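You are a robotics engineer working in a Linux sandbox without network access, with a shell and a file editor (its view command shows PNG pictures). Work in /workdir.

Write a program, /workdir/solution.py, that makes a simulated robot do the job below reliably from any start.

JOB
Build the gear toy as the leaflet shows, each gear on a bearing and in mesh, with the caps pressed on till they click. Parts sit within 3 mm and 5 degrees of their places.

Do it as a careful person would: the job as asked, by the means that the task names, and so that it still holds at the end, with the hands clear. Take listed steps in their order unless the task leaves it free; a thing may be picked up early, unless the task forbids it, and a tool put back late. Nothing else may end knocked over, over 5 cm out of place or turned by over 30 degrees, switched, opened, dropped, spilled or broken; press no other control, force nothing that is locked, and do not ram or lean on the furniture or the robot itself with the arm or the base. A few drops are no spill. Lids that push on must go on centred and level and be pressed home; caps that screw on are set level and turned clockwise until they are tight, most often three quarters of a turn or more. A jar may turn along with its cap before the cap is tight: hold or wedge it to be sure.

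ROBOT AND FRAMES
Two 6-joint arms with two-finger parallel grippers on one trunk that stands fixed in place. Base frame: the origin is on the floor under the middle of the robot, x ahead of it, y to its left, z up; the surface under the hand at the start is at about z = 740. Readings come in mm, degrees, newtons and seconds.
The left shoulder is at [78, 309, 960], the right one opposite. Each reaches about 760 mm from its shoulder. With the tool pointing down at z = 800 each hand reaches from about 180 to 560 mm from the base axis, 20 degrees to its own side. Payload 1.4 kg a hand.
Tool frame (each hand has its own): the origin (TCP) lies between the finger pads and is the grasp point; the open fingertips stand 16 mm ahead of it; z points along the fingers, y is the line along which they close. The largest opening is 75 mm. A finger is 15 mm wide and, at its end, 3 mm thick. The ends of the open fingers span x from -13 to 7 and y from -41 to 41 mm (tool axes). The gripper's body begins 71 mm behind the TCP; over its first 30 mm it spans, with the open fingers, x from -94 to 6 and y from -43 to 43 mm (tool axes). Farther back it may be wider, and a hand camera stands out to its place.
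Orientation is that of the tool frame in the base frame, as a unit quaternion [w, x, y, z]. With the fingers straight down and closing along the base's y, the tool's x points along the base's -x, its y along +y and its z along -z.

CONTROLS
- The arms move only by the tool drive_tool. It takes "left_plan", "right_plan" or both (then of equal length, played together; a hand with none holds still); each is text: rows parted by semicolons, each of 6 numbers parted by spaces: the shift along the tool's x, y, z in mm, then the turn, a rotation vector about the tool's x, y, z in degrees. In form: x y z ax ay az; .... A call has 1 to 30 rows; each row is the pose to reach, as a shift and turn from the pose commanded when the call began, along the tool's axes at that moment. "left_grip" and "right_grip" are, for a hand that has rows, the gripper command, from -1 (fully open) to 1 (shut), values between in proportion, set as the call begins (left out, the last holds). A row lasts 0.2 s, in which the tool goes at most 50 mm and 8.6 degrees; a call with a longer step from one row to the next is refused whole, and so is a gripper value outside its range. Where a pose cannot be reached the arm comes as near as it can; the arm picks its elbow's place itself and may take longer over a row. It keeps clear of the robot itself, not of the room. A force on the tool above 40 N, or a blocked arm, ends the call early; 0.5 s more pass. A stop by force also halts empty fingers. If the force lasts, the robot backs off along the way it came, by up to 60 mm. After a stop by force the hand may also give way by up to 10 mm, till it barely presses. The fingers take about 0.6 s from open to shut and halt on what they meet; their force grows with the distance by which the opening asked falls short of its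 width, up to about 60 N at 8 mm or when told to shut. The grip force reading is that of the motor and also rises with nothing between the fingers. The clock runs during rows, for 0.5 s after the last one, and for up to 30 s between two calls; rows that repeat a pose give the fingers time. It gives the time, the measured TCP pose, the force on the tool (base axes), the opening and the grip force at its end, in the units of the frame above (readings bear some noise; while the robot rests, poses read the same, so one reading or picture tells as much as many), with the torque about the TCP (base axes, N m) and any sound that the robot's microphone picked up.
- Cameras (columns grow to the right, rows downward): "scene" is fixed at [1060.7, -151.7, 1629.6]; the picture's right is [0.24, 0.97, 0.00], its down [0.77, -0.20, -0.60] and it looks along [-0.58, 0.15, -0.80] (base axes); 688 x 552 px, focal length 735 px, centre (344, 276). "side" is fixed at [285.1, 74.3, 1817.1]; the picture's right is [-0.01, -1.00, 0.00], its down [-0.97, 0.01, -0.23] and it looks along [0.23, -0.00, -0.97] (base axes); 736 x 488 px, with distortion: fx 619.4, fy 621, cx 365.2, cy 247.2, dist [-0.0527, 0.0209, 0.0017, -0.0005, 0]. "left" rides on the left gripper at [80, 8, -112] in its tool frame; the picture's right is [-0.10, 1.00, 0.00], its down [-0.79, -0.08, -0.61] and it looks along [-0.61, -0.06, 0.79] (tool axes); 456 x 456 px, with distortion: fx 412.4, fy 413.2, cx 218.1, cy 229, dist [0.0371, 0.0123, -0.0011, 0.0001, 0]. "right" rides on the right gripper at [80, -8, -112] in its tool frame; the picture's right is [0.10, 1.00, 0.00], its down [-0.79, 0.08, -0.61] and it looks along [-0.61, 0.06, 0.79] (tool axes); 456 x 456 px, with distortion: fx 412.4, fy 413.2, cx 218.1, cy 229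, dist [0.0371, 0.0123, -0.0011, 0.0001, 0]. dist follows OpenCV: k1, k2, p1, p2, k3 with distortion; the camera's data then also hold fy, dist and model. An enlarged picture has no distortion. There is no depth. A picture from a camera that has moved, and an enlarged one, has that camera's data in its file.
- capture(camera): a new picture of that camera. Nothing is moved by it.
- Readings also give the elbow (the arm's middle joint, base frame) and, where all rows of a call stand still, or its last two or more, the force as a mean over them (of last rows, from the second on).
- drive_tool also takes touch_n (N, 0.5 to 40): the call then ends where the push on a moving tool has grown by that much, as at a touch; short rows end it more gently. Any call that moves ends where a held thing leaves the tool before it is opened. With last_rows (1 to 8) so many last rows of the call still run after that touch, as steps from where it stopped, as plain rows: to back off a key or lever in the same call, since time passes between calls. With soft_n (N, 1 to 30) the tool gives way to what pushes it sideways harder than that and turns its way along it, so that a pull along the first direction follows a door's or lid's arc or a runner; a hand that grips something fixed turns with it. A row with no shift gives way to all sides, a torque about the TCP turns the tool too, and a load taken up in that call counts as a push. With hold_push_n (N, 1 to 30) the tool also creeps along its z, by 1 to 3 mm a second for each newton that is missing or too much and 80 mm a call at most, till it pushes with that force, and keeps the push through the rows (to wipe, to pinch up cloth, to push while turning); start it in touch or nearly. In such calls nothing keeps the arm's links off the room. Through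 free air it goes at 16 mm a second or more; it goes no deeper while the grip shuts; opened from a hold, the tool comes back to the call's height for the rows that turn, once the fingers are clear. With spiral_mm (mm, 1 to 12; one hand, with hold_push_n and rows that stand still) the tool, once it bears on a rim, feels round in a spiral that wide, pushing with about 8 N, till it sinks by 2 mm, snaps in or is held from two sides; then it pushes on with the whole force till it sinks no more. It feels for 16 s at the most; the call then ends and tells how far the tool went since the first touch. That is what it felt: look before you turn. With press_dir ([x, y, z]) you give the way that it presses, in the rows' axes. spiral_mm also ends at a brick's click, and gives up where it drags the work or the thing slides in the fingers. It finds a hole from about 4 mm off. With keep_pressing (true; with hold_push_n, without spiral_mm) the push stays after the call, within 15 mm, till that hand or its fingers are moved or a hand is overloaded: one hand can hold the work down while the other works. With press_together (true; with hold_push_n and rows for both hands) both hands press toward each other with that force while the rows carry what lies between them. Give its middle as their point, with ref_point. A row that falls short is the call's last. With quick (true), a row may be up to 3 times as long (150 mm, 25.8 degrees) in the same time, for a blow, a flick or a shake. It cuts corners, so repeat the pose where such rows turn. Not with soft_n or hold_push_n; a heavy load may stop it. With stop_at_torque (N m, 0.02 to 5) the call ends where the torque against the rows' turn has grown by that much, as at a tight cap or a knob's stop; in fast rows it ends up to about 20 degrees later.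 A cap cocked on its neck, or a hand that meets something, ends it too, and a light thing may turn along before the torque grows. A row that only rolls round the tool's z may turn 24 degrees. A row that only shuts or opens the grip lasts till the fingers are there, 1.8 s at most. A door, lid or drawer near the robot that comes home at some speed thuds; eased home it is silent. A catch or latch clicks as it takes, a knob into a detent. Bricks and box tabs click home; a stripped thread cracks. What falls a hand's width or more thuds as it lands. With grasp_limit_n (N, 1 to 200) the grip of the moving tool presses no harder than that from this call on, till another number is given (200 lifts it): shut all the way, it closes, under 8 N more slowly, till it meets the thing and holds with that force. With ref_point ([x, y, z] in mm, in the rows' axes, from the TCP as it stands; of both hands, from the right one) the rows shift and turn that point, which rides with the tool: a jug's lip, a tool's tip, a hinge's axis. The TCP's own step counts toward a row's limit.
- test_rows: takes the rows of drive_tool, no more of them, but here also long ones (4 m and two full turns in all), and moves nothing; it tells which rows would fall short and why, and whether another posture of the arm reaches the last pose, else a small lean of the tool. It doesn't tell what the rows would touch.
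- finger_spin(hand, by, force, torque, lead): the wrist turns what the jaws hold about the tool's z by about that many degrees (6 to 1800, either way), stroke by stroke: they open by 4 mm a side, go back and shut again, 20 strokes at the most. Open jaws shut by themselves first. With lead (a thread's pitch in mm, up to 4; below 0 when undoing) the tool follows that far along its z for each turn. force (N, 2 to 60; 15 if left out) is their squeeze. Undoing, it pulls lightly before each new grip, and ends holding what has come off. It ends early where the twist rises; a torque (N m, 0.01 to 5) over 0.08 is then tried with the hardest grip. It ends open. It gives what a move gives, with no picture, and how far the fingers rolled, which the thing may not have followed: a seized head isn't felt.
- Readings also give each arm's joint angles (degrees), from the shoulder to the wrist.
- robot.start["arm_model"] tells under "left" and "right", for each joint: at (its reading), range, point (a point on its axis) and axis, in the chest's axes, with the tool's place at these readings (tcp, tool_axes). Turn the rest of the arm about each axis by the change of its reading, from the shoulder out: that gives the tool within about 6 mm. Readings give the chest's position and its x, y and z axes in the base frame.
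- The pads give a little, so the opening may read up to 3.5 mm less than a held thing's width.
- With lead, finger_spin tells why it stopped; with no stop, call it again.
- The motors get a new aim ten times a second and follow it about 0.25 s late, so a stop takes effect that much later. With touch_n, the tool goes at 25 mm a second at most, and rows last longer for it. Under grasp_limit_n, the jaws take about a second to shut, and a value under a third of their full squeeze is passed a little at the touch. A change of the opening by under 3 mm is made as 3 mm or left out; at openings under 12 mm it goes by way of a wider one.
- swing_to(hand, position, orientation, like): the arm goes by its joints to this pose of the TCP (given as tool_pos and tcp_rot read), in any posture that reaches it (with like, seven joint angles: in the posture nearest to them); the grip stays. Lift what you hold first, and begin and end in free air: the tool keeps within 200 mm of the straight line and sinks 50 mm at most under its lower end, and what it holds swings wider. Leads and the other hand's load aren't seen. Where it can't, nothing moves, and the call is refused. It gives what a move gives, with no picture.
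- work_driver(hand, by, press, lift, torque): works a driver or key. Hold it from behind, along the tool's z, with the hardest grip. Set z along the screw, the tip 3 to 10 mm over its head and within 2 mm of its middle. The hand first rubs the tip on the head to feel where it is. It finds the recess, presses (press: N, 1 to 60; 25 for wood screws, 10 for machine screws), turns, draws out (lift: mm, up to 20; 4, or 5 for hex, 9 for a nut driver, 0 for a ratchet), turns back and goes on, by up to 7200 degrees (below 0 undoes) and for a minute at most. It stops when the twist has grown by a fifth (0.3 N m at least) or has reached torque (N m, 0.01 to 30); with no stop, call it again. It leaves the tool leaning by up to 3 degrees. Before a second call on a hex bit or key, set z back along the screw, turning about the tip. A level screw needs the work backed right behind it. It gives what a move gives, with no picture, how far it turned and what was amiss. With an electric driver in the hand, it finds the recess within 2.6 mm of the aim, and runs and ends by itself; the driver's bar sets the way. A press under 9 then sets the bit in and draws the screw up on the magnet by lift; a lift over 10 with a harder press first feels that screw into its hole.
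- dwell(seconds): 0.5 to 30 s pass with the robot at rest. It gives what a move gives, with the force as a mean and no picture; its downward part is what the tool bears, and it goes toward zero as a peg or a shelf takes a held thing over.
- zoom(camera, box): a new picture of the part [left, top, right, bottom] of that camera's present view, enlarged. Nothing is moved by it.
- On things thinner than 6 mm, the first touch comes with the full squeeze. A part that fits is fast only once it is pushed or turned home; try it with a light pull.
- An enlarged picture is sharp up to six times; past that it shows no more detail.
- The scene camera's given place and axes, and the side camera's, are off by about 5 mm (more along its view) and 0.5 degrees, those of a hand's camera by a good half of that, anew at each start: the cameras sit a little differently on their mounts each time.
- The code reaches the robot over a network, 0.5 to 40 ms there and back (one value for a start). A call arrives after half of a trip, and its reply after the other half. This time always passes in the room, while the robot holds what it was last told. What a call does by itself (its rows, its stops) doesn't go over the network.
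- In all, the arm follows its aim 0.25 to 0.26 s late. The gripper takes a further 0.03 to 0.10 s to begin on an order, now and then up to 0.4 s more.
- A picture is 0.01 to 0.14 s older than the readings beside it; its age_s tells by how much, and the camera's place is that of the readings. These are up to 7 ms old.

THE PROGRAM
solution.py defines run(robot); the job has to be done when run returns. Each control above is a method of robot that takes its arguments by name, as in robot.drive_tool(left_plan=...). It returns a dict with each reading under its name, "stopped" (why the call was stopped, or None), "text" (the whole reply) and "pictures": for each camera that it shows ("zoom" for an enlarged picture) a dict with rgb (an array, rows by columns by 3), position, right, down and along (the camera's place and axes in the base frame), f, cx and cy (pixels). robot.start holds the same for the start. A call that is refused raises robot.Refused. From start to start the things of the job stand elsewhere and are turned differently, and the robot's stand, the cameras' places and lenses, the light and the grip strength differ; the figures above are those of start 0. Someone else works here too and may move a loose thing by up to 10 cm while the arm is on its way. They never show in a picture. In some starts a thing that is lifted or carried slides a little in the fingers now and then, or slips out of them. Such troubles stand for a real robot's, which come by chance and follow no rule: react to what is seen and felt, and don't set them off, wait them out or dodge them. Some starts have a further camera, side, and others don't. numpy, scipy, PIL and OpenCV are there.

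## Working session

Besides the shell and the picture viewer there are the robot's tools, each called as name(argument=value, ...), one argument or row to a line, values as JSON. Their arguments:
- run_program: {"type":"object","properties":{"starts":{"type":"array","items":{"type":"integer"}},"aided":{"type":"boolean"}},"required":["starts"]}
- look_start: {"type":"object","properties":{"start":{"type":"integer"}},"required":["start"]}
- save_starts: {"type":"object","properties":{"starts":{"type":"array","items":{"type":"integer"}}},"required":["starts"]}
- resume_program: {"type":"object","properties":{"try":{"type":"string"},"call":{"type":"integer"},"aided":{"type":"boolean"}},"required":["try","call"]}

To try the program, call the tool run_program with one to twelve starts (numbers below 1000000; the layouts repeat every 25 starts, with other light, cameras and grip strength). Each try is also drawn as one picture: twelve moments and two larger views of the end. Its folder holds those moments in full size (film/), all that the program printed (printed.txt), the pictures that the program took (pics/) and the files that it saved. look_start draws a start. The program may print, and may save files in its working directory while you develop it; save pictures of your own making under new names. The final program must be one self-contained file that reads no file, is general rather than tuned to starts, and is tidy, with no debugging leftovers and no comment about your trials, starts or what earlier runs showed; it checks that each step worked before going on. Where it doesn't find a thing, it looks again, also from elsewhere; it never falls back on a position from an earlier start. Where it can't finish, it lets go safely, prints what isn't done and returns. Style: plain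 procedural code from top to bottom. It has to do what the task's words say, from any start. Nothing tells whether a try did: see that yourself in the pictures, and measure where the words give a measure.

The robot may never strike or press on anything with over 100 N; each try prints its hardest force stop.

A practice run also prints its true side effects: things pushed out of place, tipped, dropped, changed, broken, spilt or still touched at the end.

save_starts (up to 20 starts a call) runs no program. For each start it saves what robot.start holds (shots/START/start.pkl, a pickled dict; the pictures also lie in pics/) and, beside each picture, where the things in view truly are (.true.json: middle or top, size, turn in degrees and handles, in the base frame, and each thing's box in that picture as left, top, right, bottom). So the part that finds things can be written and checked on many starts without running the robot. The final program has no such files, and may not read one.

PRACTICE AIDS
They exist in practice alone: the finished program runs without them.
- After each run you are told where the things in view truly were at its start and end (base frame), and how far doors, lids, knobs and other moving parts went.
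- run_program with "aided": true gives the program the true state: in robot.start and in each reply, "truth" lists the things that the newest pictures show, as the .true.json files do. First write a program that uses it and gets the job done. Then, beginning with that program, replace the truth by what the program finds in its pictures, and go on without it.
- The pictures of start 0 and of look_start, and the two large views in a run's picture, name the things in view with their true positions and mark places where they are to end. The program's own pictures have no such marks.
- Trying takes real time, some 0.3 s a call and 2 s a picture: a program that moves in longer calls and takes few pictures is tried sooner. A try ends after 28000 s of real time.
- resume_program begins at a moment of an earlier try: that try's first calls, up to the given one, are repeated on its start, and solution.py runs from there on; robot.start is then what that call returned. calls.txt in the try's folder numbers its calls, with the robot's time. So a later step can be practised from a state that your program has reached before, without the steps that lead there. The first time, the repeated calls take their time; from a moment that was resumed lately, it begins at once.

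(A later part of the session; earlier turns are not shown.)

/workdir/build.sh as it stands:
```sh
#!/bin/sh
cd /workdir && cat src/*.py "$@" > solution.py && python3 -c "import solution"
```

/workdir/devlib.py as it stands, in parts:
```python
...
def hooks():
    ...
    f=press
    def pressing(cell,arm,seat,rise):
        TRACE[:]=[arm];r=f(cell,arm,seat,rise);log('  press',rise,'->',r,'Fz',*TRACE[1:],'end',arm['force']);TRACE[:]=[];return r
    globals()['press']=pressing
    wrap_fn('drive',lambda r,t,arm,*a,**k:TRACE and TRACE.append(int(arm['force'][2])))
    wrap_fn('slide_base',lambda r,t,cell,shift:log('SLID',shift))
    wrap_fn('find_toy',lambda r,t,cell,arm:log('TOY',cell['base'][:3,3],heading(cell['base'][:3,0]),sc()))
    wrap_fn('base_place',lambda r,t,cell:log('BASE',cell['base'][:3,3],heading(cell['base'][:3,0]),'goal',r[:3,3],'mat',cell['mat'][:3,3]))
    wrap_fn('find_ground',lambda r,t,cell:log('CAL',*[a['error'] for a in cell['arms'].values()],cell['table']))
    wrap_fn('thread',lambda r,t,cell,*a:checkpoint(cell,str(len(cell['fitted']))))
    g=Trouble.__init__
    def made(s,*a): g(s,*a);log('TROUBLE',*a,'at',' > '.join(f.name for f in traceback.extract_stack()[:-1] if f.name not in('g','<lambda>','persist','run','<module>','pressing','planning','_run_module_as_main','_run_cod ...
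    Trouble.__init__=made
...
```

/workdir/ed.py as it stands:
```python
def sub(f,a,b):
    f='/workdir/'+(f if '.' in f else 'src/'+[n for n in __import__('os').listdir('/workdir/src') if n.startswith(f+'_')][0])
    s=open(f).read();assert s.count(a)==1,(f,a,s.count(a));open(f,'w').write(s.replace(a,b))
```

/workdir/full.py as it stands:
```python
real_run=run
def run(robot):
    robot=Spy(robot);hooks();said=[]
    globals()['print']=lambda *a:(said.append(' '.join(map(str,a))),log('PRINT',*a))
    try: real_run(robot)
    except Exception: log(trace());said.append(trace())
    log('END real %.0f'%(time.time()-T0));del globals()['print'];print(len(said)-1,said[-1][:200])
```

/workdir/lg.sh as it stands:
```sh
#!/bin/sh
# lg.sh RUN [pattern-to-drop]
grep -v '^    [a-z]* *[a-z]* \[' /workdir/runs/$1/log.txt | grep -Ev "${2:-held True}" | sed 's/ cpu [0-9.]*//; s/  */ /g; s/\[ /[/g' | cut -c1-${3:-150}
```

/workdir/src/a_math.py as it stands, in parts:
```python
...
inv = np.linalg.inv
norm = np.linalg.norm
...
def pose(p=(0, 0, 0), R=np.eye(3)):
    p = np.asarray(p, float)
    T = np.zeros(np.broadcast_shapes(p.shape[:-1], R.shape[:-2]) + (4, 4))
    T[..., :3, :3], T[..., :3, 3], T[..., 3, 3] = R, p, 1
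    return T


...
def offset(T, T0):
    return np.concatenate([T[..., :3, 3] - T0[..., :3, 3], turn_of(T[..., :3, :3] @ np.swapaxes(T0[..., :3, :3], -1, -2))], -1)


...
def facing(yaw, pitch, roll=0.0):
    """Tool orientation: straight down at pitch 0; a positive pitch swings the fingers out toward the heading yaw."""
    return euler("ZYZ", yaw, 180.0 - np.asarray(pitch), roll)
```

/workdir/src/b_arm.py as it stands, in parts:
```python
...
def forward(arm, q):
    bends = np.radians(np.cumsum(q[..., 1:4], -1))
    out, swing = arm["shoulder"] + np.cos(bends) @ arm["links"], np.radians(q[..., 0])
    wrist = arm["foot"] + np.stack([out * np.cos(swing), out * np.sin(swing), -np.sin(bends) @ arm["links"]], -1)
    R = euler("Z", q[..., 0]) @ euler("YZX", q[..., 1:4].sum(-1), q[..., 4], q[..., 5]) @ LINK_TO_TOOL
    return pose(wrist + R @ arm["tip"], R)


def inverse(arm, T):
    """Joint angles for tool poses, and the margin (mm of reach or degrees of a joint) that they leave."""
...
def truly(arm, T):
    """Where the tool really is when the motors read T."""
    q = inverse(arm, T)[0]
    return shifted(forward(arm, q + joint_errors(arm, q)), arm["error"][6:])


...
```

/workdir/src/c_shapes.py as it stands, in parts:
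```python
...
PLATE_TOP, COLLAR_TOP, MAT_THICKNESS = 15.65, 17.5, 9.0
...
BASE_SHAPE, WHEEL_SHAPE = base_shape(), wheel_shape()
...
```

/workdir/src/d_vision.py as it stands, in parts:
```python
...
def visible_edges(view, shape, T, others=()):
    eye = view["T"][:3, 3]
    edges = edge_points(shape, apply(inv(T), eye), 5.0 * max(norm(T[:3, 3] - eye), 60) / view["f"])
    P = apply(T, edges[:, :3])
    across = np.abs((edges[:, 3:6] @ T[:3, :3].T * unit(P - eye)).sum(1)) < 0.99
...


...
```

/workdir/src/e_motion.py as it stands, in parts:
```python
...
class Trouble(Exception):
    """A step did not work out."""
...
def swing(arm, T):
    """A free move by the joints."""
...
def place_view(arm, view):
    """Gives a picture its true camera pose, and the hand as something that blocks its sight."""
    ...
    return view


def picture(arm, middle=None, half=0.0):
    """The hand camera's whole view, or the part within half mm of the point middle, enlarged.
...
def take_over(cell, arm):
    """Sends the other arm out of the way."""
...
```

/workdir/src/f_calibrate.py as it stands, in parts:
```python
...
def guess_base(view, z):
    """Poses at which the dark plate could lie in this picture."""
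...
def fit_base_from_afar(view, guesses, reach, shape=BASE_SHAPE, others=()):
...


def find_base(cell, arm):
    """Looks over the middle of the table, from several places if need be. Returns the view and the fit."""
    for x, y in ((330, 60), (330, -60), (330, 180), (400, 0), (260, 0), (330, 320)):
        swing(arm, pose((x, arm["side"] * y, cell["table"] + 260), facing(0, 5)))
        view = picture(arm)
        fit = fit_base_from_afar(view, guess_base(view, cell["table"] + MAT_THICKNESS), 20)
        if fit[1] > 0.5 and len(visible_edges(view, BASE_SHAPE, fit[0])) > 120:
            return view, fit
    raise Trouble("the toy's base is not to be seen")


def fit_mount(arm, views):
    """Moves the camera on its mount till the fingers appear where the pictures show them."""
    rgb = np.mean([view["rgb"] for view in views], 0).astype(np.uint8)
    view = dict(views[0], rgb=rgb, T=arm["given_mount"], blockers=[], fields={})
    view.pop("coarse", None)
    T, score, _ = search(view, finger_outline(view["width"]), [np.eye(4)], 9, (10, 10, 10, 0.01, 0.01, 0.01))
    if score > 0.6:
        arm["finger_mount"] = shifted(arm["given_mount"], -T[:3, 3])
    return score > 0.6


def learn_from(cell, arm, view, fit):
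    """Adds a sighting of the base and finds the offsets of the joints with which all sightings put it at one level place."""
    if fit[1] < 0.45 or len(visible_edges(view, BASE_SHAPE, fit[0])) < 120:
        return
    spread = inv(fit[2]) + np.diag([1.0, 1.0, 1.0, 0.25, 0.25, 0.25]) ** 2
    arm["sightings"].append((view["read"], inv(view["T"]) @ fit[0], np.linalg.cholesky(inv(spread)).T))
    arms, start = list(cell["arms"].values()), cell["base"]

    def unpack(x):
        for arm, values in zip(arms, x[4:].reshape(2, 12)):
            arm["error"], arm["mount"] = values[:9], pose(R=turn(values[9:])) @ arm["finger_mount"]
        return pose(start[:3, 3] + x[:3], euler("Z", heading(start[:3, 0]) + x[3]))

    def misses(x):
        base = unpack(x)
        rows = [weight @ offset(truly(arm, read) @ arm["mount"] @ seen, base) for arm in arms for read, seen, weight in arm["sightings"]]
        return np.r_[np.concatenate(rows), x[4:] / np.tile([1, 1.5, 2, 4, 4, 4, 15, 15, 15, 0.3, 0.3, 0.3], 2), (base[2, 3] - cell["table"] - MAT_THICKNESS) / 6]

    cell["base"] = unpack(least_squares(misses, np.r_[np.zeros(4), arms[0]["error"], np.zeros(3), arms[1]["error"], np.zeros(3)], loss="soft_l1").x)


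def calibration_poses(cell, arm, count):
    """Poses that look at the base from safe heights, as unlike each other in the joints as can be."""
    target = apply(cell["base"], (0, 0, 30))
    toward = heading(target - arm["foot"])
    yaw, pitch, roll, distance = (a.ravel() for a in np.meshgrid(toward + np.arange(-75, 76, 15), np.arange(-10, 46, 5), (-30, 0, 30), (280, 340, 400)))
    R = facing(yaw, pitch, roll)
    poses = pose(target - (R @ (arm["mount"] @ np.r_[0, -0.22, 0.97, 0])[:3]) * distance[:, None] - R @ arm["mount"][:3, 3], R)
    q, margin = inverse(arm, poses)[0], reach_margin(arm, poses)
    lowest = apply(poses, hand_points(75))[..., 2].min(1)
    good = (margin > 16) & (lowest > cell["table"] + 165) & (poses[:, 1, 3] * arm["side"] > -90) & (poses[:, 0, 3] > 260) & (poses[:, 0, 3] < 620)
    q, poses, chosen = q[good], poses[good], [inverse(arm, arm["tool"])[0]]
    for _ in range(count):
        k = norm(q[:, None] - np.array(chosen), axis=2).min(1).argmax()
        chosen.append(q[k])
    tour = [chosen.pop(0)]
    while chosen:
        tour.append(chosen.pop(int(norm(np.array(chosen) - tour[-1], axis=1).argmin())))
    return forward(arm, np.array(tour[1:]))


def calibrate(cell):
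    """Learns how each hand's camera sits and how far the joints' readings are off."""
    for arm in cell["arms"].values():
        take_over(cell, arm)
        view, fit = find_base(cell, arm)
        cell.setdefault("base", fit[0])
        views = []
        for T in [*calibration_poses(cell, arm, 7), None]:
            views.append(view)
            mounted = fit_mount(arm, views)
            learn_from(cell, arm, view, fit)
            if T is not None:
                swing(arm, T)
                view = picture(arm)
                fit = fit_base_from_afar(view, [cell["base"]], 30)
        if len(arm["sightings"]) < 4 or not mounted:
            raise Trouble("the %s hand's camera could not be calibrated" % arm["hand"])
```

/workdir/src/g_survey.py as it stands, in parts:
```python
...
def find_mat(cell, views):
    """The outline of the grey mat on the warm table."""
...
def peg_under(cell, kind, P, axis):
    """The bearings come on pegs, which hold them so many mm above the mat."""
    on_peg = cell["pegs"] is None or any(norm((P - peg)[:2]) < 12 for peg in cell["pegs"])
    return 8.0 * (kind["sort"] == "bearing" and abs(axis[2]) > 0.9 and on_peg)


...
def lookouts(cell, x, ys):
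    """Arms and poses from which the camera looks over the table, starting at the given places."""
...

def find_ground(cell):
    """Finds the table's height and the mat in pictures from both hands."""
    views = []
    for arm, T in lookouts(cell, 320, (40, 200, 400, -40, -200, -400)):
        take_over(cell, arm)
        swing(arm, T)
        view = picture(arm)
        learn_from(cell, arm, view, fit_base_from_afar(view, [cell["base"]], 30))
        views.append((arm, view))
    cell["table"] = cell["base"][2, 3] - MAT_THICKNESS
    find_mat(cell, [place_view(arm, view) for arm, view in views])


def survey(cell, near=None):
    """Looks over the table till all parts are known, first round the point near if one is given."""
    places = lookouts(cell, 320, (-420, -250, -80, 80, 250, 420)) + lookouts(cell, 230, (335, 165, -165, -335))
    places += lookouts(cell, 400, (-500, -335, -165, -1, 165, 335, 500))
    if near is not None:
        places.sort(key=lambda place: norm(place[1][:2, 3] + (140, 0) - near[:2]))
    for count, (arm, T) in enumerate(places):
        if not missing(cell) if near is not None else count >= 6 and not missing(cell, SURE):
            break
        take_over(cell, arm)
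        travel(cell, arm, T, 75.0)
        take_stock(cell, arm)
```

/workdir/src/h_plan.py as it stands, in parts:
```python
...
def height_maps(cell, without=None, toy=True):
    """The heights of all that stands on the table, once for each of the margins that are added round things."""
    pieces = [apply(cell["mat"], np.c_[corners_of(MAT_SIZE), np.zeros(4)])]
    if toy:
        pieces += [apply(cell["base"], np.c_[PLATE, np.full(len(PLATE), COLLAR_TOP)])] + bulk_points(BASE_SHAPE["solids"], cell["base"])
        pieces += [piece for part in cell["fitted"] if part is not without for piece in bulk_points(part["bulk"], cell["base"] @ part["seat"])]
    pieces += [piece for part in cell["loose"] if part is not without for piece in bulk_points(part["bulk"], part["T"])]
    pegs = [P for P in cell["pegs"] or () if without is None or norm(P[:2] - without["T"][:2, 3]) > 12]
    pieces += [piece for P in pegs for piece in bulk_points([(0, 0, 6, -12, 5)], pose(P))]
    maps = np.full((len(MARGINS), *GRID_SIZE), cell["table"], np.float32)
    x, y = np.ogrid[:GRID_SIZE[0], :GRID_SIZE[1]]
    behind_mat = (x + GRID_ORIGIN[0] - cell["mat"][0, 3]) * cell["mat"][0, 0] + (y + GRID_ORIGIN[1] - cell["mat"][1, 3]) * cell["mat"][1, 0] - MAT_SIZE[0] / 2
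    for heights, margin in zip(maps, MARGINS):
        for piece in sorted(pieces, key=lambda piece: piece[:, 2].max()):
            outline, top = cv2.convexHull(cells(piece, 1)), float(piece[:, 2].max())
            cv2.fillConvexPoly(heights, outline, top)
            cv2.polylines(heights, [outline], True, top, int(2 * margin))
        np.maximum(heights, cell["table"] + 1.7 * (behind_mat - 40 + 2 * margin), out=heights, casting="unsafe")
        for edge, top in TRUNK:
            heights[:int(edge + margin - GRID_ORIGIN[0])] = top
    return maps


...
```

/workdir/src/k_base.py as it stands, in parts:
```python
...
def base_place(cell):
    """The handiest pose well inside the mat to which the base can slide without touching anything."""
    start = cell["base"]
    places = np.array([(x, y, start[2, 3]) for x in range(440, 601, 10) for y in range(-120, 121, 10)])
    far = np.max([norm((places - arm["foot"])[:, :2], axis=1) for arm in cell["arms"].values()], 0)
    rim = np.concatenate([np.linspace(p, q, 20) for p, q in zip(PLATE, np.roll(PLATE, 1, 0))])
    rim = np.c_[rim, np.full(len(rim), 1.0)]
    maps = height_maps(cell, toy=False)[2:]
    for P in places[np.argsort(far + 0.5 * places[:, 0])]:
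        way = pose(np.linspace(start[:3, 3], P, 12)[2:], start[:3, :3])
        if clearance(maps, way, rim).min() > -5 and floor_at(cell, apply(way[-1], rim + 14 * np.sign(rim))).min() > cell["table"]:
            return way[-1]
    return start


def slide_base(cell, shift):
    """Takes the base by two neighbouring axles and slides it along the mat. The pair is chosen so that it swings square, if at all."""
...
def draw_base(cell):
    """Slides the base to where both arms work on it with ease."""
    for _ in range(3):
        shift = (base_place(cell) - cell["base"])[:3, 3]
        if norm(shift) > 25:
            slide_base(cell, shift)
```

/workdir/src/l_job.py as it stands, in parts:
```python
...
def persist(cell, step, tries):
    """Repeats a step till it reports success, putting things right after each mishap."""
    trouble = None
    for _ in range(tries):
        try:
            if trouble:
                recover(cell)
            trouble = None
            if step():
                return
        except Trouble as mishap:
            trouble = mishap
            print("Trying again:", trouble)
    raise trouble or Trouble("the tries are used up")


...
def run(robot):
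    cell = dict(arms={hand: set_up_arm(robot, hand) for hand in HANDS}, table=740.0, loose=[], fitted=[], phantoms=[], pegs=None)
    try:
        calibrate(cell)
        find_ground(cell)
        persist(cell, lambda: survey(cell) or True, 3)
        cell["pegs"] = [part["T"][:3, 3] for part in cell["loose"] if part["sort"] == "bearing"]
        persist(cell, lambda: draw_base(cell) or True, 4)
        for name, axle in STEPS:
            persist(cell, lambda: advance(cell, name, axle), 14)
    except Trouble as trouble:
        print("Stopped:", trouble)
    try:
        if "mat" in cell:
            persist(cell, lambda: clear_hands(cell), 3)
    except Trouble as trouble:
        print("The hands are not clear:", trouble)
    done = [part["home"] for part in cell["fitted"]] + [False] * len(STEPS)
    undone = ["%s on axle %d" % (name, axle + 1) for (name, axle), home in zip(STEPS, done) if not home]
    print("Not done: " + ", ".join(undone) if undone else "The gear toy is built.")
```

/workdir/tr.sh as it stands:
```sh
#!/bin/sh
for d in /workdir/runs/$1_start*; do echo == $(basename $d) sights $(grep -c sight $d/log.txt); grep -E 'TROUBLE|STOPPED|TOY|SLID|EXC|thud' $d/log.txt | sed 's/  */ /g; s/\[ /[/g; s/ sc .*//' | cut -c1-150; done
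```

```bash
cd /workdir; ./lg.sh 037_start16 | sed -n '/p29[1-9]\]/p;/p3[01][0-9]\]/p' | grep -v -E 'sight|PRINT' | cut -c1-130; echo; ./lg.sh 037_start18 | sed -n '/p7[2-9]\]/p;/p8[0-1]\]/p;/p24[6-9]\]/p;/p25[0-9]\]/p' | grep -v -E 'sight|PRINT' | cut -c1-130; echo;  ./lg.sh 037_start13 | sed -n '/p6[7-9]\]/p;/p7[0-9]\]/p' | grep -v -E 'sight|PRINT' | cut -c1-130
```

```text
[1047 1169s p292] SEAT cap rise 0.04 felt -0.36 spin -0.0 sc 0.78 0.84 base [531.3 -2. 749. ] -141
[1047 1169s p292] CHECKPOINT 18 real 2338
[1047 1169s p292] PLAN cap [350.8 -314.6 749.6] lean 90 m 0.70 right [353.5 -319.3 759.3] yaw -60 pitch -32 goal (0,)
[1051 1177s p293] look 0.75 from plan [-0.6 3.8 0.6] lean 92 
[1058 1184s p294] picked True cap [350.2 -310.9 749.9] lean 92 m 0.75 w 16.6 G [0.7 -0.4 13. ]
[1059 1186s p294] STOPPED stopped in row 4 (right hand): the held thing left the tool; the commanded pose is now the measured one
[1059 1186s p294] TEXT ['heard: thud']
[1059 1186s p294] TROUBLE the right arm did not get where it was sent (stopped in row 4 (right hand): the held thing left the tool
[1064 1192s p295] TOY [533.9 -4.7 749.6] -141.59 sc 0.15 0.89
[1067 1196s p297] identify [330. -214. 758.6] ['cap', 'bearing'] -> cap [334.1 -213.1 747.8] lean 179 m 0.86
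[1068 1196s p298] identify [538. -305. 758.6] ['cap', 'bearing'] -> cap [543.8 -306.8 759.7] lean 80 m 0.36
[1069 1196s p299] identify [552. -348. 758.6] ['cap', 'bearing'] -> cap [551.4 -350.4 757.6] lean 6 m 0.35
[1070 1196s p300] identify [540. -393. 758.6] ['cap', 'bearing'] -> cap [539.5 -395.1 757.3] lean 176 m 0.30
[1071 1196s p301] identify [550. -261. 758.6] ['cap', 'bearing'] -> cap [550.9 -262.7 757.5] lean 6 m 0.34
[1072 1196s p302] identify [553. -437. 758.6] ['cap', 'bearing'] -> cap [555.5 -440.3 759.3] lean 84 m 0.34
[1072 1196s p302] SURVEY missing [] 
[1072 1196s p302] PLAN cap [334.1 -213.1 747.8] lean 179 m 0.86 left [334. -205.4 759.9] yaw -90 pitch 50 goal (90,)
[1077 1208s p303] look 0.55 from plan [-2.7 -2.9 1.7] lean 178 
[1083 1213s p304] picked True cap [331.3 -215.9 748. ] lean 178 m 0.86 w 16.7 G [4. 0.2 9.8]
[1085 1222s p304] STOPPED stopped in row 30 (left hand): the held thing left the tool; the commanded pose is now the measured one
[1085 1222s p304] TEXT ['heard: thud']
[1085 1222s p304] TROUBLE the left arm did not get where it was sent (stopped in row 30 (left hand): the held thing left the tool;
[1090 1229s p305] TOY [533.2 -3. 749.6] -141.79 sc 0.40 0.70
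[1093 1232s p307] identify [524. 178. 758.6] ['cap', 'bearing'] -> cap [519.6 179.9 757.1] lean 177 m 0.72
[1093 1232s p307] SURVEY missing [] 
[1093 1232s p307] PLAN cap [519.6 179.9 757.1] lean 177 m 0.72 left [515.8 186.9 768.5] yaw -60 pitch 55 goal (90,)
[1096 1239s p308] look 0.69 from plan [4.9 -2.3 -4.8] lean 179 
[1103 1246s p309] picked True cap [524.5 177.6 756.8] lean 179 m 0.72 w 16.7 G [6.9 -0.1 11. ]
[1110 1257s p310] identify [440.6 58.5 762.6] ['cap'] -> cap [439.7 60. 758.7] lean 89 m 0.49
[1110 1257s p310] PLAN cap [439.7 60. 758.7] lean 89 m 0.49 left [443.2 64.6 768.2] yaw 53 pitch -35 goal (0,)
[1115 1272s p311] look 0.71 from plan [-0.4 4.3 -3.3] lean 89 
[1121 1278s p312] picked True cap [439.4 64.3 758.7] lean 89 m 0.71 w 16.6 G [3.8 -0.4 9.6]
[1128 1288s p313] identify [440.5 58.4 757. ] ['cap'] -> cap [446.8 60.7 756.6] lean 0 m 0.73
[1128 1288s p313] PLAN cap [446.8 60.7 756.6] lean 0 m 0.73 left [443.2 62.8 770.6] yaw -30 pitch 25 goal seat
[1132 1293s p314] look 0.85 from plan [-1.8 0.9 -3.1] lean 0 
[1138 1299s p315] picked True cap [445. 61.6 756.7] lean 0 m 0.85 w 16.7 G [0.5 -0.1 13.6]

[202 224s p72] SEAT yellow spacer rise 0.01 felt -0.11 spin -0.0 sc 0.74 0.88 base [471.2 -51.7 749.7] -78
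[202 224s p72] CHECKPOINT 2 real 395
[202 224s p72] PLAN green spacer [674.9 -308.1 766.4] lean 1 m 0.89 right [668.5 -307.9 782.6] yaw 0 pitch 40 goal (0, 180)
[206 230s p73] look 0.88 from plan [6.5 2.8 -3.8] lean 1 
[212 237s p74] picked True green spacer [681.4 -305.3 766.4] lean 1 m 0.89 w 14.6 G [0.8 0. 14.6]
[214 244s p74] STOPPED stopped in row 22 (right hand): the held thing left the tool; the commanded pose is now the measured one
[214 244s p74] TEXT ['heard: thud']
[214 244s p74] TROUBLE the right arm did not get where it was sent (stopped in row 22 (right hand): the held thing left the tool; 
[219 251s p75] TOY [469.8 -53.4 749.7] -78.27 sc 0.20 0.69
[222 253s p77] identify [313. -117.4 758.7] ['green spacer'] -> green spacer [307.3 -119.2 757.3] lean 0 m 0.66
[222 253s p77] SURVEY missing [] 
[222 253s p77] PLAN green spacer [307.3 -119.2 757.3] lean 0 m 0.66 right [305.8 -121.2 774. ] yaw 53 pitch 15 goal seat
[225 259s p78] look 0.85 from plan [2.4 3.3 -1.8] lean 1 
[233 266s p79] picked True green spacer [309.8 -115.9 757.3] lean 1 m 0.85 w 14.9 G [0.6 0. 16.5]
[802 831s p247] TEXT ['heard: snap']
[803 832s p247] press 0.62 -> -0.02 Fz 8 14 0 end [-5. -2.1 -0.1]
[807 834s p249] SEAT cap rise 0.04 felt -0.02 spin 0.0 sc 0.78 0.82 base [472.7 -53.9 750. ] -79
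[807 834s p249] CHECKPOINT 17 real 1905
[807 834s p249] PLAN cap [476.2 -444.5 749.8] lean 90 m 0.59 right [474.7 -450. 759.3] yaw -105 pitch -35 goal (0,)
[811 843s p250] look 0.76 from plan [-0.2 3.4 -2.3] lean 88 
[817 849s p251] TROUBLE the cap is not seen in the hand at advance > pick > see_held
[821 857s p252] TOY [471.7 -54.2 749.7] -78.31 sc 0.27 0.24
[827 866s p253] identify [318.9 -0.4 750. ] ['cap'] -> cap [320.1 2.2 747.9] lean 1 m 0.85
[827 866s p253] SURVEY missing [] 
[827 866s p253] PLAN cap [320.1 2.2 747.9] lean 1 m 0.85 right [318.5 0.1 761.7] yaw 53 pitch 15 goal seat
[831 870s p254] look 0.82 from plan [-0.9 -2.7 0. ] lean 1 
[838 876s p255] picked True cap [319.1 -0.5 747.8] lean 1 m 0.85 w 16.7 G [1.8 0. 14.8]

[195 226s p67] SEAT orange spacer rise 0.28 felt -0.02 spin 0.0 sc 0.74 0.86 base [450.8 112.2 748.7] -83
[195 226s p67] CHECKPOINT 1 real 349
[195 226s p67] PLAN yellow spacer [671.6 -5.7 760.6] lean 0 m 0.86 left [665.5 -1.1 770.2] yaw -38 pitch 50 goal (0, 180)
[199 234s p68] look 0.8 from plan [2.8 -3.4 -3.4] lean 0 
[207 242s p69] picked True yellow spacer [674.4 -9.1 760.6] lean 0 m 0.86 w 14.4 G [1.7 0.5 9.9]
[210 252s p69] STOPPED stopped in row 5 (left hand): the held thing left the tool; the commanded pose is now the measured one
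[210 252s p69] TROUBLE the left arm did not get where it was sent (stopped in row 5 (left hand): the held thing left the tool; the
[215 259s p70] TOY [450.7 112.7 749.5] -82.87 sc 0.10 0.59
[218 261s p72] identify [335.2 125.8 758.5] ['yellow spacer'] -> yellow spacer [337.8 124.9 751.5] lean 0 m 0.84
[218 261s p72] SURVEY missing [] 
[218 261s p72] PLAN yellow spacer [337.8 124.9 751.5] lean 0 m 0.84 left [335.5 126.1 762.8] yaw -30 pitch 15 goal seat
[221 266s p73] look 0.0 from plan [13.5 -2.2 4.7] lean 2 
[221 266s p73] TROUBLE the yellow spacer is not where it was at advance > pick
[226 271s p74] TOY [452. 114.6 749.5] -82.6 sc 0.06 0.00
[229 272s p76] identify [302.8 203.7 758.5] ['yellow spacer'] -> yellow spacer [305.7 203.8 751.5] lean 0 m 0.83
[229 272s p76] SURVEY missing [] 
[229 272s p76] PLAN yellow spacer [305.7 203.8 751.5] lean 0 m 0.83 left [303.6 206.5 763. ] yaw -53 pitch 20 goal seat
[232 278s p77] look 0.87 from plan [0.8 -0.8 -1.7] lean 0 
[241 287s p78] picked True yellow spacer [306.5 203. 751.5] lean 0 m 0.87 w 14.8 G [1.8 0.3 12.3]
```

```bash
cd /workdir; python3 - <<'E'
from ed import sub
s=open('src/f_calibrate.py').read()
a=s.index('def find_base');b=s.index('def fit_mount')
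s=s[:a]+'''def look_from(cell, arm, T):
    """A picture from the pose T, or None if the arm finds no way there."""
    take_over(cell, arm)
    try:
        swing(arm, T)
    except Trouble:
        return None
    return picture(arm)


def spot_base(cell, view):
    """The fit of the base where it is expected or else where a dark plate shows, or None."""
    for anywhere in (False, True)["base" not in cell:]:
        fit = fit_base_from_afar(view, guess_base(view, cell["table"] + MAT_THICKNESS) if anywhere else [cell["base"]], 30)
        if fit[1] > 0.5 and len(visible_edges(view, BASE_SHAPE, fit[0])) > 120:
            return fit
    return None


def find_base(cell):
    """Looks over the table with either hand till the base shows."""
    for x, y in ((330, 60), (330, 200), (400, 40), (260, 100), (330, 340)):
        for arm in cell["arms"].values():
            view = look_from(cell, arm, pose((x, arm["side"] * y, cell["table"] + 260), facing(0, 5)))
            fit = view and spot_base(cell, view)
            if fit:
                cell["base"] = fit[0]
                return
    raise Trouble("the toy's base is not to be seen")


'''+s[b:]
a=s.index('def calibrate')
s=s[:a]+'''def calibrate(cell, arm):
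    """Learns how the hand's camera sits and how far the joints' readings are off."""
    views, mounted = [], False
    for T in calibration_poses(cell, arm, 8):
        view = look_from(cell, arm, T)
        if view:
            views.append(view)
            mounted = fit_mount(arm, views)
            learn_from(cell, arm, view)
    if len(arm["sightings"]) < 4 or not mounted:
        raise Trouble("the %s hand's camera could not be calibrated" % arm["hand"])
'''
open('src/f_calibrate.py','w').write(s)
sub('f','''def learn_from(cell, arm, view, fit):''','''def base_seen(arm, sighting):
    return truly(arm, sighting["read"]) @ arm["mount"] @ sighting["seen"]


def learn_from(cell, arm, view):''')
sub('f','''    if fit[1] < 0.45 or len(visible_edges(view, BASE_SHAPE, fit[0])) < 120:
        return
''','''    fit = spot_base(cell, view)
    if not fit:
        return
''')
sub('f','''.append((view["read"], inv(view["T"]) @ fit[0], np.linalg.cholesky(inv(spread)).T))''','''.append(dict(read=view["read"], seen=inv(view["T"]) @ fit[0], weight=np.linalg.cholesky(inv(spread)).T))''')
sub('f','''[weight @ offset(truly(arm, read) @ arm["mount"] @ seen, base) for arm in arms for read, seen, weight in arm["sightings"]]''',
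 '''[sighting["weight"] @ offset(base_seen(arm, sighting), base) for arm in arms for sighting in arm["sightings"]]''')
sub('f','(poses[:, 1, 3] * arm["side"] > -90)','(poses[:, 1, 3] * arm["side"] > -90)')
s=open('src/g_survey.py').read()
a=s.index('def find_ground');b=s.index('def survey')
s=s[:a]+'''def find_ground(cell):
    """Calibrates both hands and finds the table's height and the mat in their pictures."""
    for arm in cell["arms"].values():
        arm["sightings"], arm["error"] = [], np.zeros(9)
    find_base(cell)
    for arm in cell["arms"].values():
        calibrate(cell, arm)
    views = []
    for arm, T in lookouts(cell, 320, (40, 200, 400, -40, -200, -400)):
        view = look_from(cell, arm, T)
        if view:
            learn_from(cell, arm, view)
            views.append((arm, view))
    misses = [offset(base_seen(arm, sighting), cell["base"])[:3] for arm in cell["arms"].values() for sighting in arm["sightings"]]
    if np.sort(norm(misses, axis=1))[-2] > 12:
        raise Trouble("the base was moved while the hands looked at it")
    cell["table"] = cell["base"][2, 3] - MAT_THICKNESS
    find_mat(cell, [place_view(arm, view) for arm, view in views])


'''+s[b:]
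open('src/g_survey.py','w').write(s)
sub('l','''        calibrate(cell)
        find_ground(cell)
''','''        persist(cell, lambda: find_ground(cell) or True, 3)
''')
sub('l','''            if trouble:
''','''            if trouble and "mat" in cell:
''')
sub('g','norm((P - peg)[:2]) < 12','norm((P - peg)[:2]) < 16')
sub('h','norm(P[:2] - without["T"][:2, 3]) > 12','norm(P[:2] - without["T"][:2, 3]) > 16')
sub('k','''    """The handiest pose well inside the mat to which the base can slide without touching anything."""
    start = cell["base"]
    places = np.array([(x, y, start[2, 3]) for x in range(440, 601, 10) for y in range(-120, 121, 10)])
    far = np.max([norm((places - arm["foot"])[:, :2], axis=1) for arm in cell["arms"].values()], 0)
''','''    """The handiest pose well inside the mat to which the base can slide without touching anything, if that is worth it."""
    start = cell["base"]
    places = np.array([start[:3, 3]] + [(x, y, start[2, 3]) for x in range(440, 601, 10) for y in range(-200, 201, 10)])
    cost = np.max([norm((places - arm["foot"])[:, :2], axis=1) for arm in cell["arms"].values()], 0) + 0.5 * places[:, 0]
''')
sub('k','''    for P in places[np.argsort(far + 0.5 * places[:, 0])]:''','''    for P in places[np.argsort(cost)[:np.sum(cost < cost[0] - 25)]]:''')
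sub('k','''    """Slides the base to where both arms work on it with ease."""
    for _ in range(3):
        shift = (base_place(cell) - cell["base"])[:3, 3]
        if norm(shift) > 25:
            slide_base(cell, shift)
''','''    """Slides the base to where both arms work on it with ease, in short legs, since it swings as it goes."""
    for _ in range(5):
        shift = (base_place(cell) - cell["base"])[:3, 3]
        if shift.any():
            slide_base(cell, shift / np.ceil(norm(shift) / 55))
    return True


''')
sub('l','lambda: draw_base(cell) or True','lambda: draw_base(cell)')
sub('devlib.py',"cell['table']))","cell['table'],'res',np.sort([norm(offset(base_seen(a,s),cell['base'])[:3]) for a in cell['arms'].values() for s in a['sightings']])[::-1][:5],[len(a['sightings']) for a in cell['arms'].values()]))")
E
tail -c 200 src/k_base.py; head -c 100 src/l_job.py; ./build.sh devlib.py full.py
```

```text
s it goes."""
    for _ in range(5):
        shift = (base_place(cell) - cell["base"])[:3, 3]
        if shift.any():
            slide_base(cell, shift / np.ceil(norm(shift) / 55))
    return True


# ---------------------------------------------------------------- the job

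STEPS = ([(colour + " sp
```

```bash
cd /workdir; python3 - <<'E'
from ed import sub
sub('f','''    q, poses, chosen = q[good], poses[good], [inverse(arm, arm["tool"])[0]]
    for _ in range(count):''','''    q, chosen = q[good], [inverse(arm, arm["tool"])[0]]
    for _ in range(min(count, len(q))):''')
sub('f','return forward(arm, np.array(tour[1:]))','return forward(arm, np.array(tour))[1:]')
E
./build.sh devlib.py full.py
```

```text
(no output)
```

run_program(
  starts=[17,19,20,21,22,23,24],
)

```text
start 17: the program ran to its end; ended at 1288 s after 1193 calls; force stops 0; side effects: none; picture: runs/038_start17/film.png
truly, at the start (base frame, mm): gear toy base middle [545.0, 192.0, 798.0], turned -86.0 degrees; skate bearing middle [550.0, -160.0, 760.0], turned -90.0 degrees; double gear middle [660.0, -79.0, 762.0], turned 77.0 degrees; axle spacer middle [633.0, -20.0, 754.0], turned 2.0 degrees; skate bearing middle [538.0, -205.0, 760.0], turned -90.0 degrees; double gear middle [426.0, 200.0, 762.0], turned -59.0 degrees; axle spacer middle [590.0, -173.0, 760.0], turned -46.0 degrees; skate bearing middle [550.0, -250.0, 760.0], turned -90.0 degrees; double gear middle [685.0, 271.0, 762.0], turned -140.0 degrees; axle spacer middle [503.0, -365.0, 765.0], turned -42.0 degrees; skate bearing middle [538.0, -295.0, 760.0], turned -90.0 degrees; double gear middle [571.0, 377.0, 760.0], turned 63.0 degrees; axle spacer middle [676.0, -294.0, 771.0], turned -144.0 degrees; skate bearing middle [550.0, -340.0, 760.0], turned -90.0 degrees; crank gear middle [415.0, 383.0, 765.0], turned -85.0 degrees; axle cap middle [404.0, -182.0, 756.0], turned -50.0 degrees
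truly, at the end (base frame, mm): gear toy base middle [531.0, 33.0, 798.0], turned -162.0 degrees; skate bearing middle [596.0, 65.0, 770.0], turned 26.0 degrees; double gear middle [596.0, 65.0, 781.0], turned 83.0 degrees; axle spacer middle [568.0, 35.0, 772.0], turned 98.0 degrees; skate bearing middle [568.0, 35.0, 781.0], turned 13.0 degrees; double gear middle [569.0, 35.0, 792.0], turned -42.0 degrees; axle spacer middle [528.0, 43.0, 778.0], turned -11.0 degrees; skate bearing middle [528.0, 43.0, 792.0], turned -70.0 degrees; double gear middle [528.0, 43.0, 803.0], turned 173.0 degrees; axle spacer middle [501.0, 13.0, 783.0], turned -11.0 degrees; skate bearing middle [501.0, 13.0, 803.0], turned -99.0 degrees; double gear middle [501.0, 13.0, 814.0], turned 81.0 degrees; axle spacer middle [461.0, 21.0, 789.0], turned -104.0 degrees; skate bearing middle [461.0, 21.0, 814.0], turned -49.0 degrees; crank gear middle [461.0, 21.0, 831.0], turned 150.0 degrees; axle cap middle [568.0, 35.0, 813.0], turned 14.0 degrees
2 The gear toy is built.

start 19: the program ran to its end; ended at 951 s after 892 calls; force stops 0; side effects: none; picture: runs/038_start19/film.png
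truly, at the start (base frame, mm): gear toy base middle [540.0, 0.0, 798.0], turned -90.0 degrees; skate bearing middle [550.0, -160.0, 760.0], turned -90.0 degrees; double gear middle [649.0, 163.0, 762.0], turned -60.0 degrees; axle spacer middle [676.0, -62.0, 754.0], turned -17.0 degrees; skate bearing middle [538.0, -205.0, 760.0], turned -90.0 degrees; double gear middle [386.0, 203.0, 761.0], turned 48.0 degrees; axle spacer middle [627.0, 1.0, 760.0], turned 162.0 degrees; skate bearing middle [550.0, -250.0, 760.0], turned -90.0 degrees; double gear middle [548.0, 325.0, 762.0], turned 92.0 degrees; axle spacer middle [623.0, -283.0, 765.0], turned -30.0 degrees; skate bearing middle [538.0, -295.0, 760.0], turned -90.0 degrees; double gear middle [689.0, 345.0, 762.0], turned 123.0 degrees; axle spacer middle [656.0, -326.0, 771.0], turned 28.0 degrees; skate bearing middle [550.0, -340.0, 760.0], turned -90.0 degrees; crank gear middle [409.0, 339.0, 768.0], turned 119.0 degrees; axle cap middle [318.0, -104.0, 747.0], turned -64.0 degrees
truly, at the end (base frame, mm): gear toy base middle [466.0, -2.0, 798.0], turned -93.0 degrees; skate bearing middle [459.0, 69.0, 771.0], turned -70.0 degrees; double gear middle [459.0, 69.0, 782.0], turned -60.0 degrees; axle spacer middle [478.0, 33.0, 772.0], turned 169.0 degrees; skate bearing middle [478.0, 33.0, 781.0], turned -34.0 degrees; double gear middle [478.0, 33.0, 792.0], turned 76.0 degrees; axle spacer middle [456.0, -2.0, 778.0], turned 93.0 degrees; skate bearing middle [456.0, -2.0, 792.0], turned -64.0 degrees; double gear middle [456.0, -2.0, 803.0], turned 41.0 degrees; axle spacer middle [474.0, -38.0, 783.0], turned 27.0 degrees; skate bearing middle [475.0, -38.0, 803.0], turned -56.0 degrees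; double gear middle [475.0, -38.0, 814.0], turned 61.0 degrees; axle spacer middle [453.0, -73.0, 789.0], turned 63.0 degrees; skate bearing middle [453.0, -73.0, 814.0], turned -54.0 degrees; crank gear middle [453.0, -73.0, 831.0], turned 129.0 degrees; axle cap middle [478.0, 33.0, 813.0], turned -37.0 degrees
0 The gear toy is built.

start 20: the program ran to its end; ended at 848 s after 846 calls; force stops 0; side effects: none; picture: runs/038_start20/film.png
truly, at the start (base frame, mm): gear toy base middle [540.0, 100.0, 798.0], turned -90.0 degrees; skate bearing middle [550.0, -60.0, 760.0], turned -90.0 degrees; double gear middle [651.0, 310.0, 762.0], turned -102.0 degrees; axle spacer middle [657.0, 90.0, 754.0], turned -54.0 degrees; skate bearing middle [538.0, -105.0, 760.0], turned -90.0 degrees; double gear middle [357.0, 295.0, 753.0], turned 85.0 degrees; axle spacer middle [611.0, 115.0, 760.0], turned -176.0 degrees; skate bearing middle [550.0, -150.0, 760.0], turned -90.0 degrees; double gear middle [507.0, 402.0, 762.0], turned -110.0 degrees; axle spacer middle [491.0, -85.0, 765.0], turned 139.0 degrees; skate bearing middle [538.0, -195.0, 760.0], turned -90.0 degrees; double gear middle [663.0, 453.0, 762.0], turned 75.0 degrees; axle spacer middle [580.0, -196.0, 771.0], turned -122.0 degrees; skate bearing middle [550.0, -240.0, 760.0], turned -90.0 degrees; crank gear middle [407.0, 430.0, 768.0], turned 157.0 degrees; axle cap middle [410.0, -75.0, 756.0], turned -98.0 degrees
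truly, at the end (base frame, mm): gear toy base middle [469.0, 62.0, 798.0], turned -81.0 degrees; skate bearing middle [448.0, 131.0, 770.0], turned -29.0 degrees; double gear middle [448.0, 131.0, 781.0], turned -130.0 degrees; axle spacer middle [473.0, 99.0, 772.0], turned -4.0 degrees; skate bearing middle [474.0, 99.0, 781.0], turned -60.0 degrees; double gear middle [474.0, 99.0, 792.0], turned 90.0 degrees; axle spacer middle [459.0, 61.0, 778.0], turned -126.0 degrees; skate bearing middle [459.0, 61.0, 792.0], turned -66.0 degrees; double gear middle [459.0, 61.0, 803.0], turned -178.0 degrees; axle spacer middle [485.0, 29.0, 783.0], turned 150.0 degrees; skate bearing middle [485.0, 29.0, 803.0], turned -99.0 degrees; double gear middle [485.0, 29.0, 814.0], turned 31.0 degrees; axle spacer middle [470.0, -9.0, 789.0], turned -97.0 degrees; skate bearing middle [470.0, -9.0, 814.0], turned -71.0 degrees; crank gear middle [470.0, -9.0, 831.0], turned 144.0 degrees; axle cap middle [448.0, 131.0, 802.0], turned -74.0 degrees
1 The gear toy is built.

start 21: the program ran to its end; ended at 916 s after 905 calls; force stops 0; side effects: none; picture: runs/038_start21/film.png
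truly, at the start (base frame, mm): gear toy base middle [540.0, -50.0, 798.0], turned -90.0 degrees; skate bearing middle [550.0, -210.0, 760.0], turned -90.0 degrees; double gear middle [615.0, 130.0, 762.0], turned -90.0 degrees; axle spacer middle [507.0, -212.0, 754.0], turned -52.0 degrees; skate bearing middle [538.0, -255.0, 760.0], turned -90.0 degrees; double gear middle [370.0, 131.0, 758.0], turned 137.0 degrees; axle spacer middle [640.0, -149.0, 760.0], turned -123.0 degrees; skate bearing middle [550.0, -300.0, 760.0], turned -90.0 degrees; double gear middle [540.0, 190.0, 762.0], turned -16.0 degrees; axle spacer middle [708.0, -385.0, 748.0], turned -81.0 degrees; skate bearing middle [538.0, -345.0, 760.0], turned -90.0 degrees; double gear middle [674.0, 234.0, 762.0], turned -54.0 degrees; axle spacer middle [698.0, -333.0, 762.0], turned -26.0 degrees; skate bearing middle [550.0, -390.0, 760.0], turned -90.0 degrees; crank gear middle [433.0, 304.0, 768.0], turned 21.0 degrees; axle cap middle [440.0, -201.0, 756.0], turned 44.0 degrees
truly, at the end (base frame, mm): gear toy base middle [474.0, -12.0, 798.0], turned -94.0 degrees; skate bearing middle [468.0, 60.0, 770.0], turned -70.0 degrees; double gear middle [468.0, 60.0, 781.0], turned -110.0 degrees; axle spacer middle [486.0, 23.0, 772.0], turned -13.0 degrees; skate bearing middle [486.0, 23.0, 781.0], turned -69.0 degrees; double gear middle [487.0, 23.0, 792.0], turned 113.0 degrees; axle spacer middle [464.0, -11.0, 778.0], turned -103.0 degrees; skate bearing middle [464.0, -11.0, 792.0], turned -42.0 degrees; double gear middle [464.0, -12.0, 803.0], turned -76.0 degrees; axle spacer middle [481.0, -48.0, 783.0], turned -11.0 degrees; skate bearing middle [482.0, -48.0, 803.0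], turned -57.0 degrees; double gear middle [482.0, -48.0, 814.0], turned -116.0 degrees; axle spacer middle [459.0, -82.0, 789.0], turned 42.0 degrees; skate bearing middle [459.0, -82.0, 814.0], turned -56.0 degrees; crank gear middle [459.0, -82.0, 831.0], turned -136.0 degrees; axle cap middle [468.0, 60.0, 802.0], turned 70.0 degrees
0 The gear toy is built.

start 22: the program ran to its end; ended at 951 s after 925 calls; force stops 0; side effects: none; picture: runs/038_start22/film.png
truly, at the start (base frame, mm): gear toy base middle [625.0, -9.0, 798.0], turned 82.0 degrees; skate bearing middle [550.0, -160.0, 760.0], turned -90.0 degrees; double gear middle [580.0, 174.0, 762.0], turned 78.0 degrees; axle spacer middle [688.0, -156.0, 754.0], turned -116.0 degrees; skate bearing middle [538.0, -205.0, 760.0], turned -90.0 degrees; double gear middle [449.0, 214.0, 762.0], turned 1.0 degrees; axle spacer middle [647.0, -208.0, 760.0], turned 127.0 degrees; skate bearing middle [550.0, -250.0, 760.0], turned -90.0 degrees; double gear middle [522.0, 310.0, 762.0], turned -78.0 degrees; axle spacer middle [491.0, -131.0, 765.0], turned -40.0 degrees; skate bearing middle [538.0, -295.0, 760.0], turned -90.0 degrees; double gear middle [665.0, 315.0, 762.0], turned 143.0 degrees; axle spacer middle [689.0, -343.0, 771.0], turned 71.0 degrees; skate bearing middle [550.0, -340.0, 760.0], turned -90.0 degrees; crank gear middle [367.0, 296.0, 764.0], turned -103.0 degrees; axle cap middle [473.0, -250.0, 756.0], turned 92.0 degrees
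truly, at the end (base frame, mm): gear toy base middle [473.0, 7.0, 798.0], turned 84.0 degrees; skate bearing middle [476.0, -65.0, 770.0], turned -80.0 degrees; double gear middle [476.0, -65.0, 781.0], turned 65.0 degrees; axle spacer middle [459.0, -27.0, 772.0], turned -19.0 degrees; skate bearing middle [459.0, -27.0, 781.0], turned -30.0 degrees; double gear middle [460.0, -27.0, 792.0], turned -35.0 degrees; axle spacer middle [484.0, 6.0, 778.0], turned 167.0 degrees; skate bearing middle [484.0, 6.0, 792.0], turned -72.0 degrees; double gear middle [484.0, 6.0, 803.0], turned -143.0 degrees; axle spacer middle [467.0, 43.0, 783.0], turned -16.0 degrees; skate bearing middle [467.0, 43.0, 803.0], turned -51.0 degrees; double gear middle [467.0, 43.0, 814.0], turned 109.0 degrees; axle spacer middle [491.0, 76.0, 789.0], turned -154.0 degrees; skate bearing middle [491.0, 76.0, 814.0], turned -40.0 degrees; crank gear middle [491.0, 76.0, 831.0], turned -28.0 degrees; axle cap middle [459.0, -27.0, 813.0], turned 115.0 degrees
1 The gear toy is built.

start 23: the program ran to its end; ended at 923 s after 895 calls; force stops 0; side effects: none; picture: runs/038_start23/film.png
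truly, at the start (base frame, mm): gear toy base middle [540.0, 0.0, 798.0], turned -90.0 degrees; skate bearing middle [550.0, -160.0, 760.0], turned -90.0 degrees; double gear middle [639.0, 134.0, 762.0], turned 79.0 degrees; axle spacer middle [625.0, -205.0, 754.0], turned 102.0 degrees; skate bearing middle [538.0, -205.0, 760.0], turned -90.0 degrees; double gear middle [399.0, 189.0, 762.0], turned -89.0 degrees; axle spacer middle [627.0, 63.0, 760.0], turned 157.0 degrees; skate bearing middle [550.0, -250.0, 760.0], turned -90.0 degrees; double gear middle [540.0, 240.0, 762.0], turned -16.0 degrees; axle spacer middle [680.0, -312.0, 765.0], turned -66.0 degrees; skate bearing middle [538.0, -295.0, 760.0], turned -90.0 degrees; double gear middle [657.0, 287.0, 762.0], turned 142.0 degrees; axle spacer middle [602.0, -339.0, 771.0], turned 101.0 degrees; skate bearing middle [550.0, -340.0, 760.0], turned -90.0 degrees; crank gear middle [471.0, 383.0, 765.0], turned -150.0 degrees; axle cap middle [426.0, -205.0, 756.0], turned 87.0 degrees
truly, at the end (base frame, mm): gear toy base middle [467.0, 6.0, 798.0], turned -89.0 degrees; skate bearing middle [456.0, 77.0, 770.0], turned -59.0 degrees; double gear middle [456.0, 76.0, 781.0], turned 42.0 degrees; axle spacer middle [477.0, 41.0, 772.0], turned 132.0 degrees; skate bearing middle [477.0, 41.0, 781.0], turned -97.0 degrees; double gear middle [477.0, 41.0, 792.0], turned -97.0 degrees; axle spacer middle [457.0, 5.0, 778.0], turned 74.0 degrees; skate bearing middle [457.0, 5.0, 792.0], turned -61.0 degrees; double gear middle [457.0, 6.0, 803.0], turned -7.0 degrees; axle spacer middle [478.0, -30.0, 783.0], turned -1.0 degrees; skate bearing middle [478.0, -30.0, 803.0], turned -71.0 degrees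; double gear middle [478.0, -29.0, 814.0], turned 73.0 degrees; axle spacer middle [458.0, -66.0, 789.0], turned 137.0 degrees; skate bearing middle [458.0, -66.0, 814.0], turned -50.0 degrees; crank gear middle [459.0, -66.0, 831.0], turned 145.0 degrees; axle cap middle [477.0, 41.0, 813.0], turned 110.0 degrees
0 The gear toy is built.

start 24: the program ran to its end; ended at 819 s after 851 calls; force stops 0; side effects: none; picture: runs/038_start24/film.png
truly, at the start (base frame, mm): gear toy base middle [529.0, 9.0, 798.0], turned -91.0 degrees; skate bearing middle [537.0, -151.0, 760.0], turned -91.0 degrees; double gear middle [607.0, 188.0, 762.0], turned -91.0 degrees; axle spacer middle [619.0, -9.0, 754.0], turned 17.0 degrees; skate bearing middle [524.0, -196.0, 760.0], turned -91.0 degrees; double gear middle [419.0, 175.0, 762.0], turned -127.0 degrees; axle spacer middle [634.0, -102.0, 760.0], turned 9.0 degrees; skate bearing middle [536.0, -241.0, 760.0], turned -91.0 degrees; double gear middle [532.0, 249.0, 762.0], turned -17.0 degrees; axle spacer middle [669.0, -232.0, 765.0], turned -67.0 degrees; skate bearing middle [523.0, -286.0, 760.0], turned -91.0 degrees; double gear middle [622.0, 372.0, 762.0], turned 10.0 degrees; axle spacer middle [646.0, -342.0, 771.0], turned 3.0 degrees; skate bearing middle [534.0, -331.0, 760.0], turned -91.0 degrees; crank gear middle [452.0, 341.0, 768.0], turned 27.0 degrees; axle cap middle [386.0, -185.0, 756.0], turned 132.0 degrees
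truly, at the end (base frame, mm): gear toy base middle [451.0, 18.0, 798.0], turned -87.0 degrees; skate bearing middle [437.0, 88.0, 771.0], turned -64.0 degrees; double gear middle [437.0, 88.0, 782.0], turned -103.0 degrees; axle spacer middle [459.0, 54.0, 772.0], turned -24.0 degrees; skate bearing middle [460.0, 54.0, 781.0], turned -29.0 degrees; double gear middle [460.0, 53.0, 792.0], turned -110.0 degrees; axle spacer middle [441.0, 17.0, 778.0], turned 27.0 degrees; skate bearing middle [441.0, 17.0, 792.0], turned -71.0 degrees; double gear middle [441.0, 17.0, 803.0], turned -63.0 degrees; axle spacer middle [463.0, -17.0, 783.0], turned -4.0 degrees; skate bearing middle [463.0, -17.0, 804.0], turned -117.0 degrees; double gear middle [464.0, -17.0, 815.0], turned -30.0 degrees; axle spacer middle [445.0, -54.0, 789.0], turned 40.0 degrees; skate bearing middle [445.0, -54.0, 814.0], turned -57.0 degrees; crank gear middle [445.0, -54.0, 831.0], turned -50.0 degrees; axle cap middle [459.0, 54.0, 813.0], turned 150.0 degrees
0 The gear toy is built.
```

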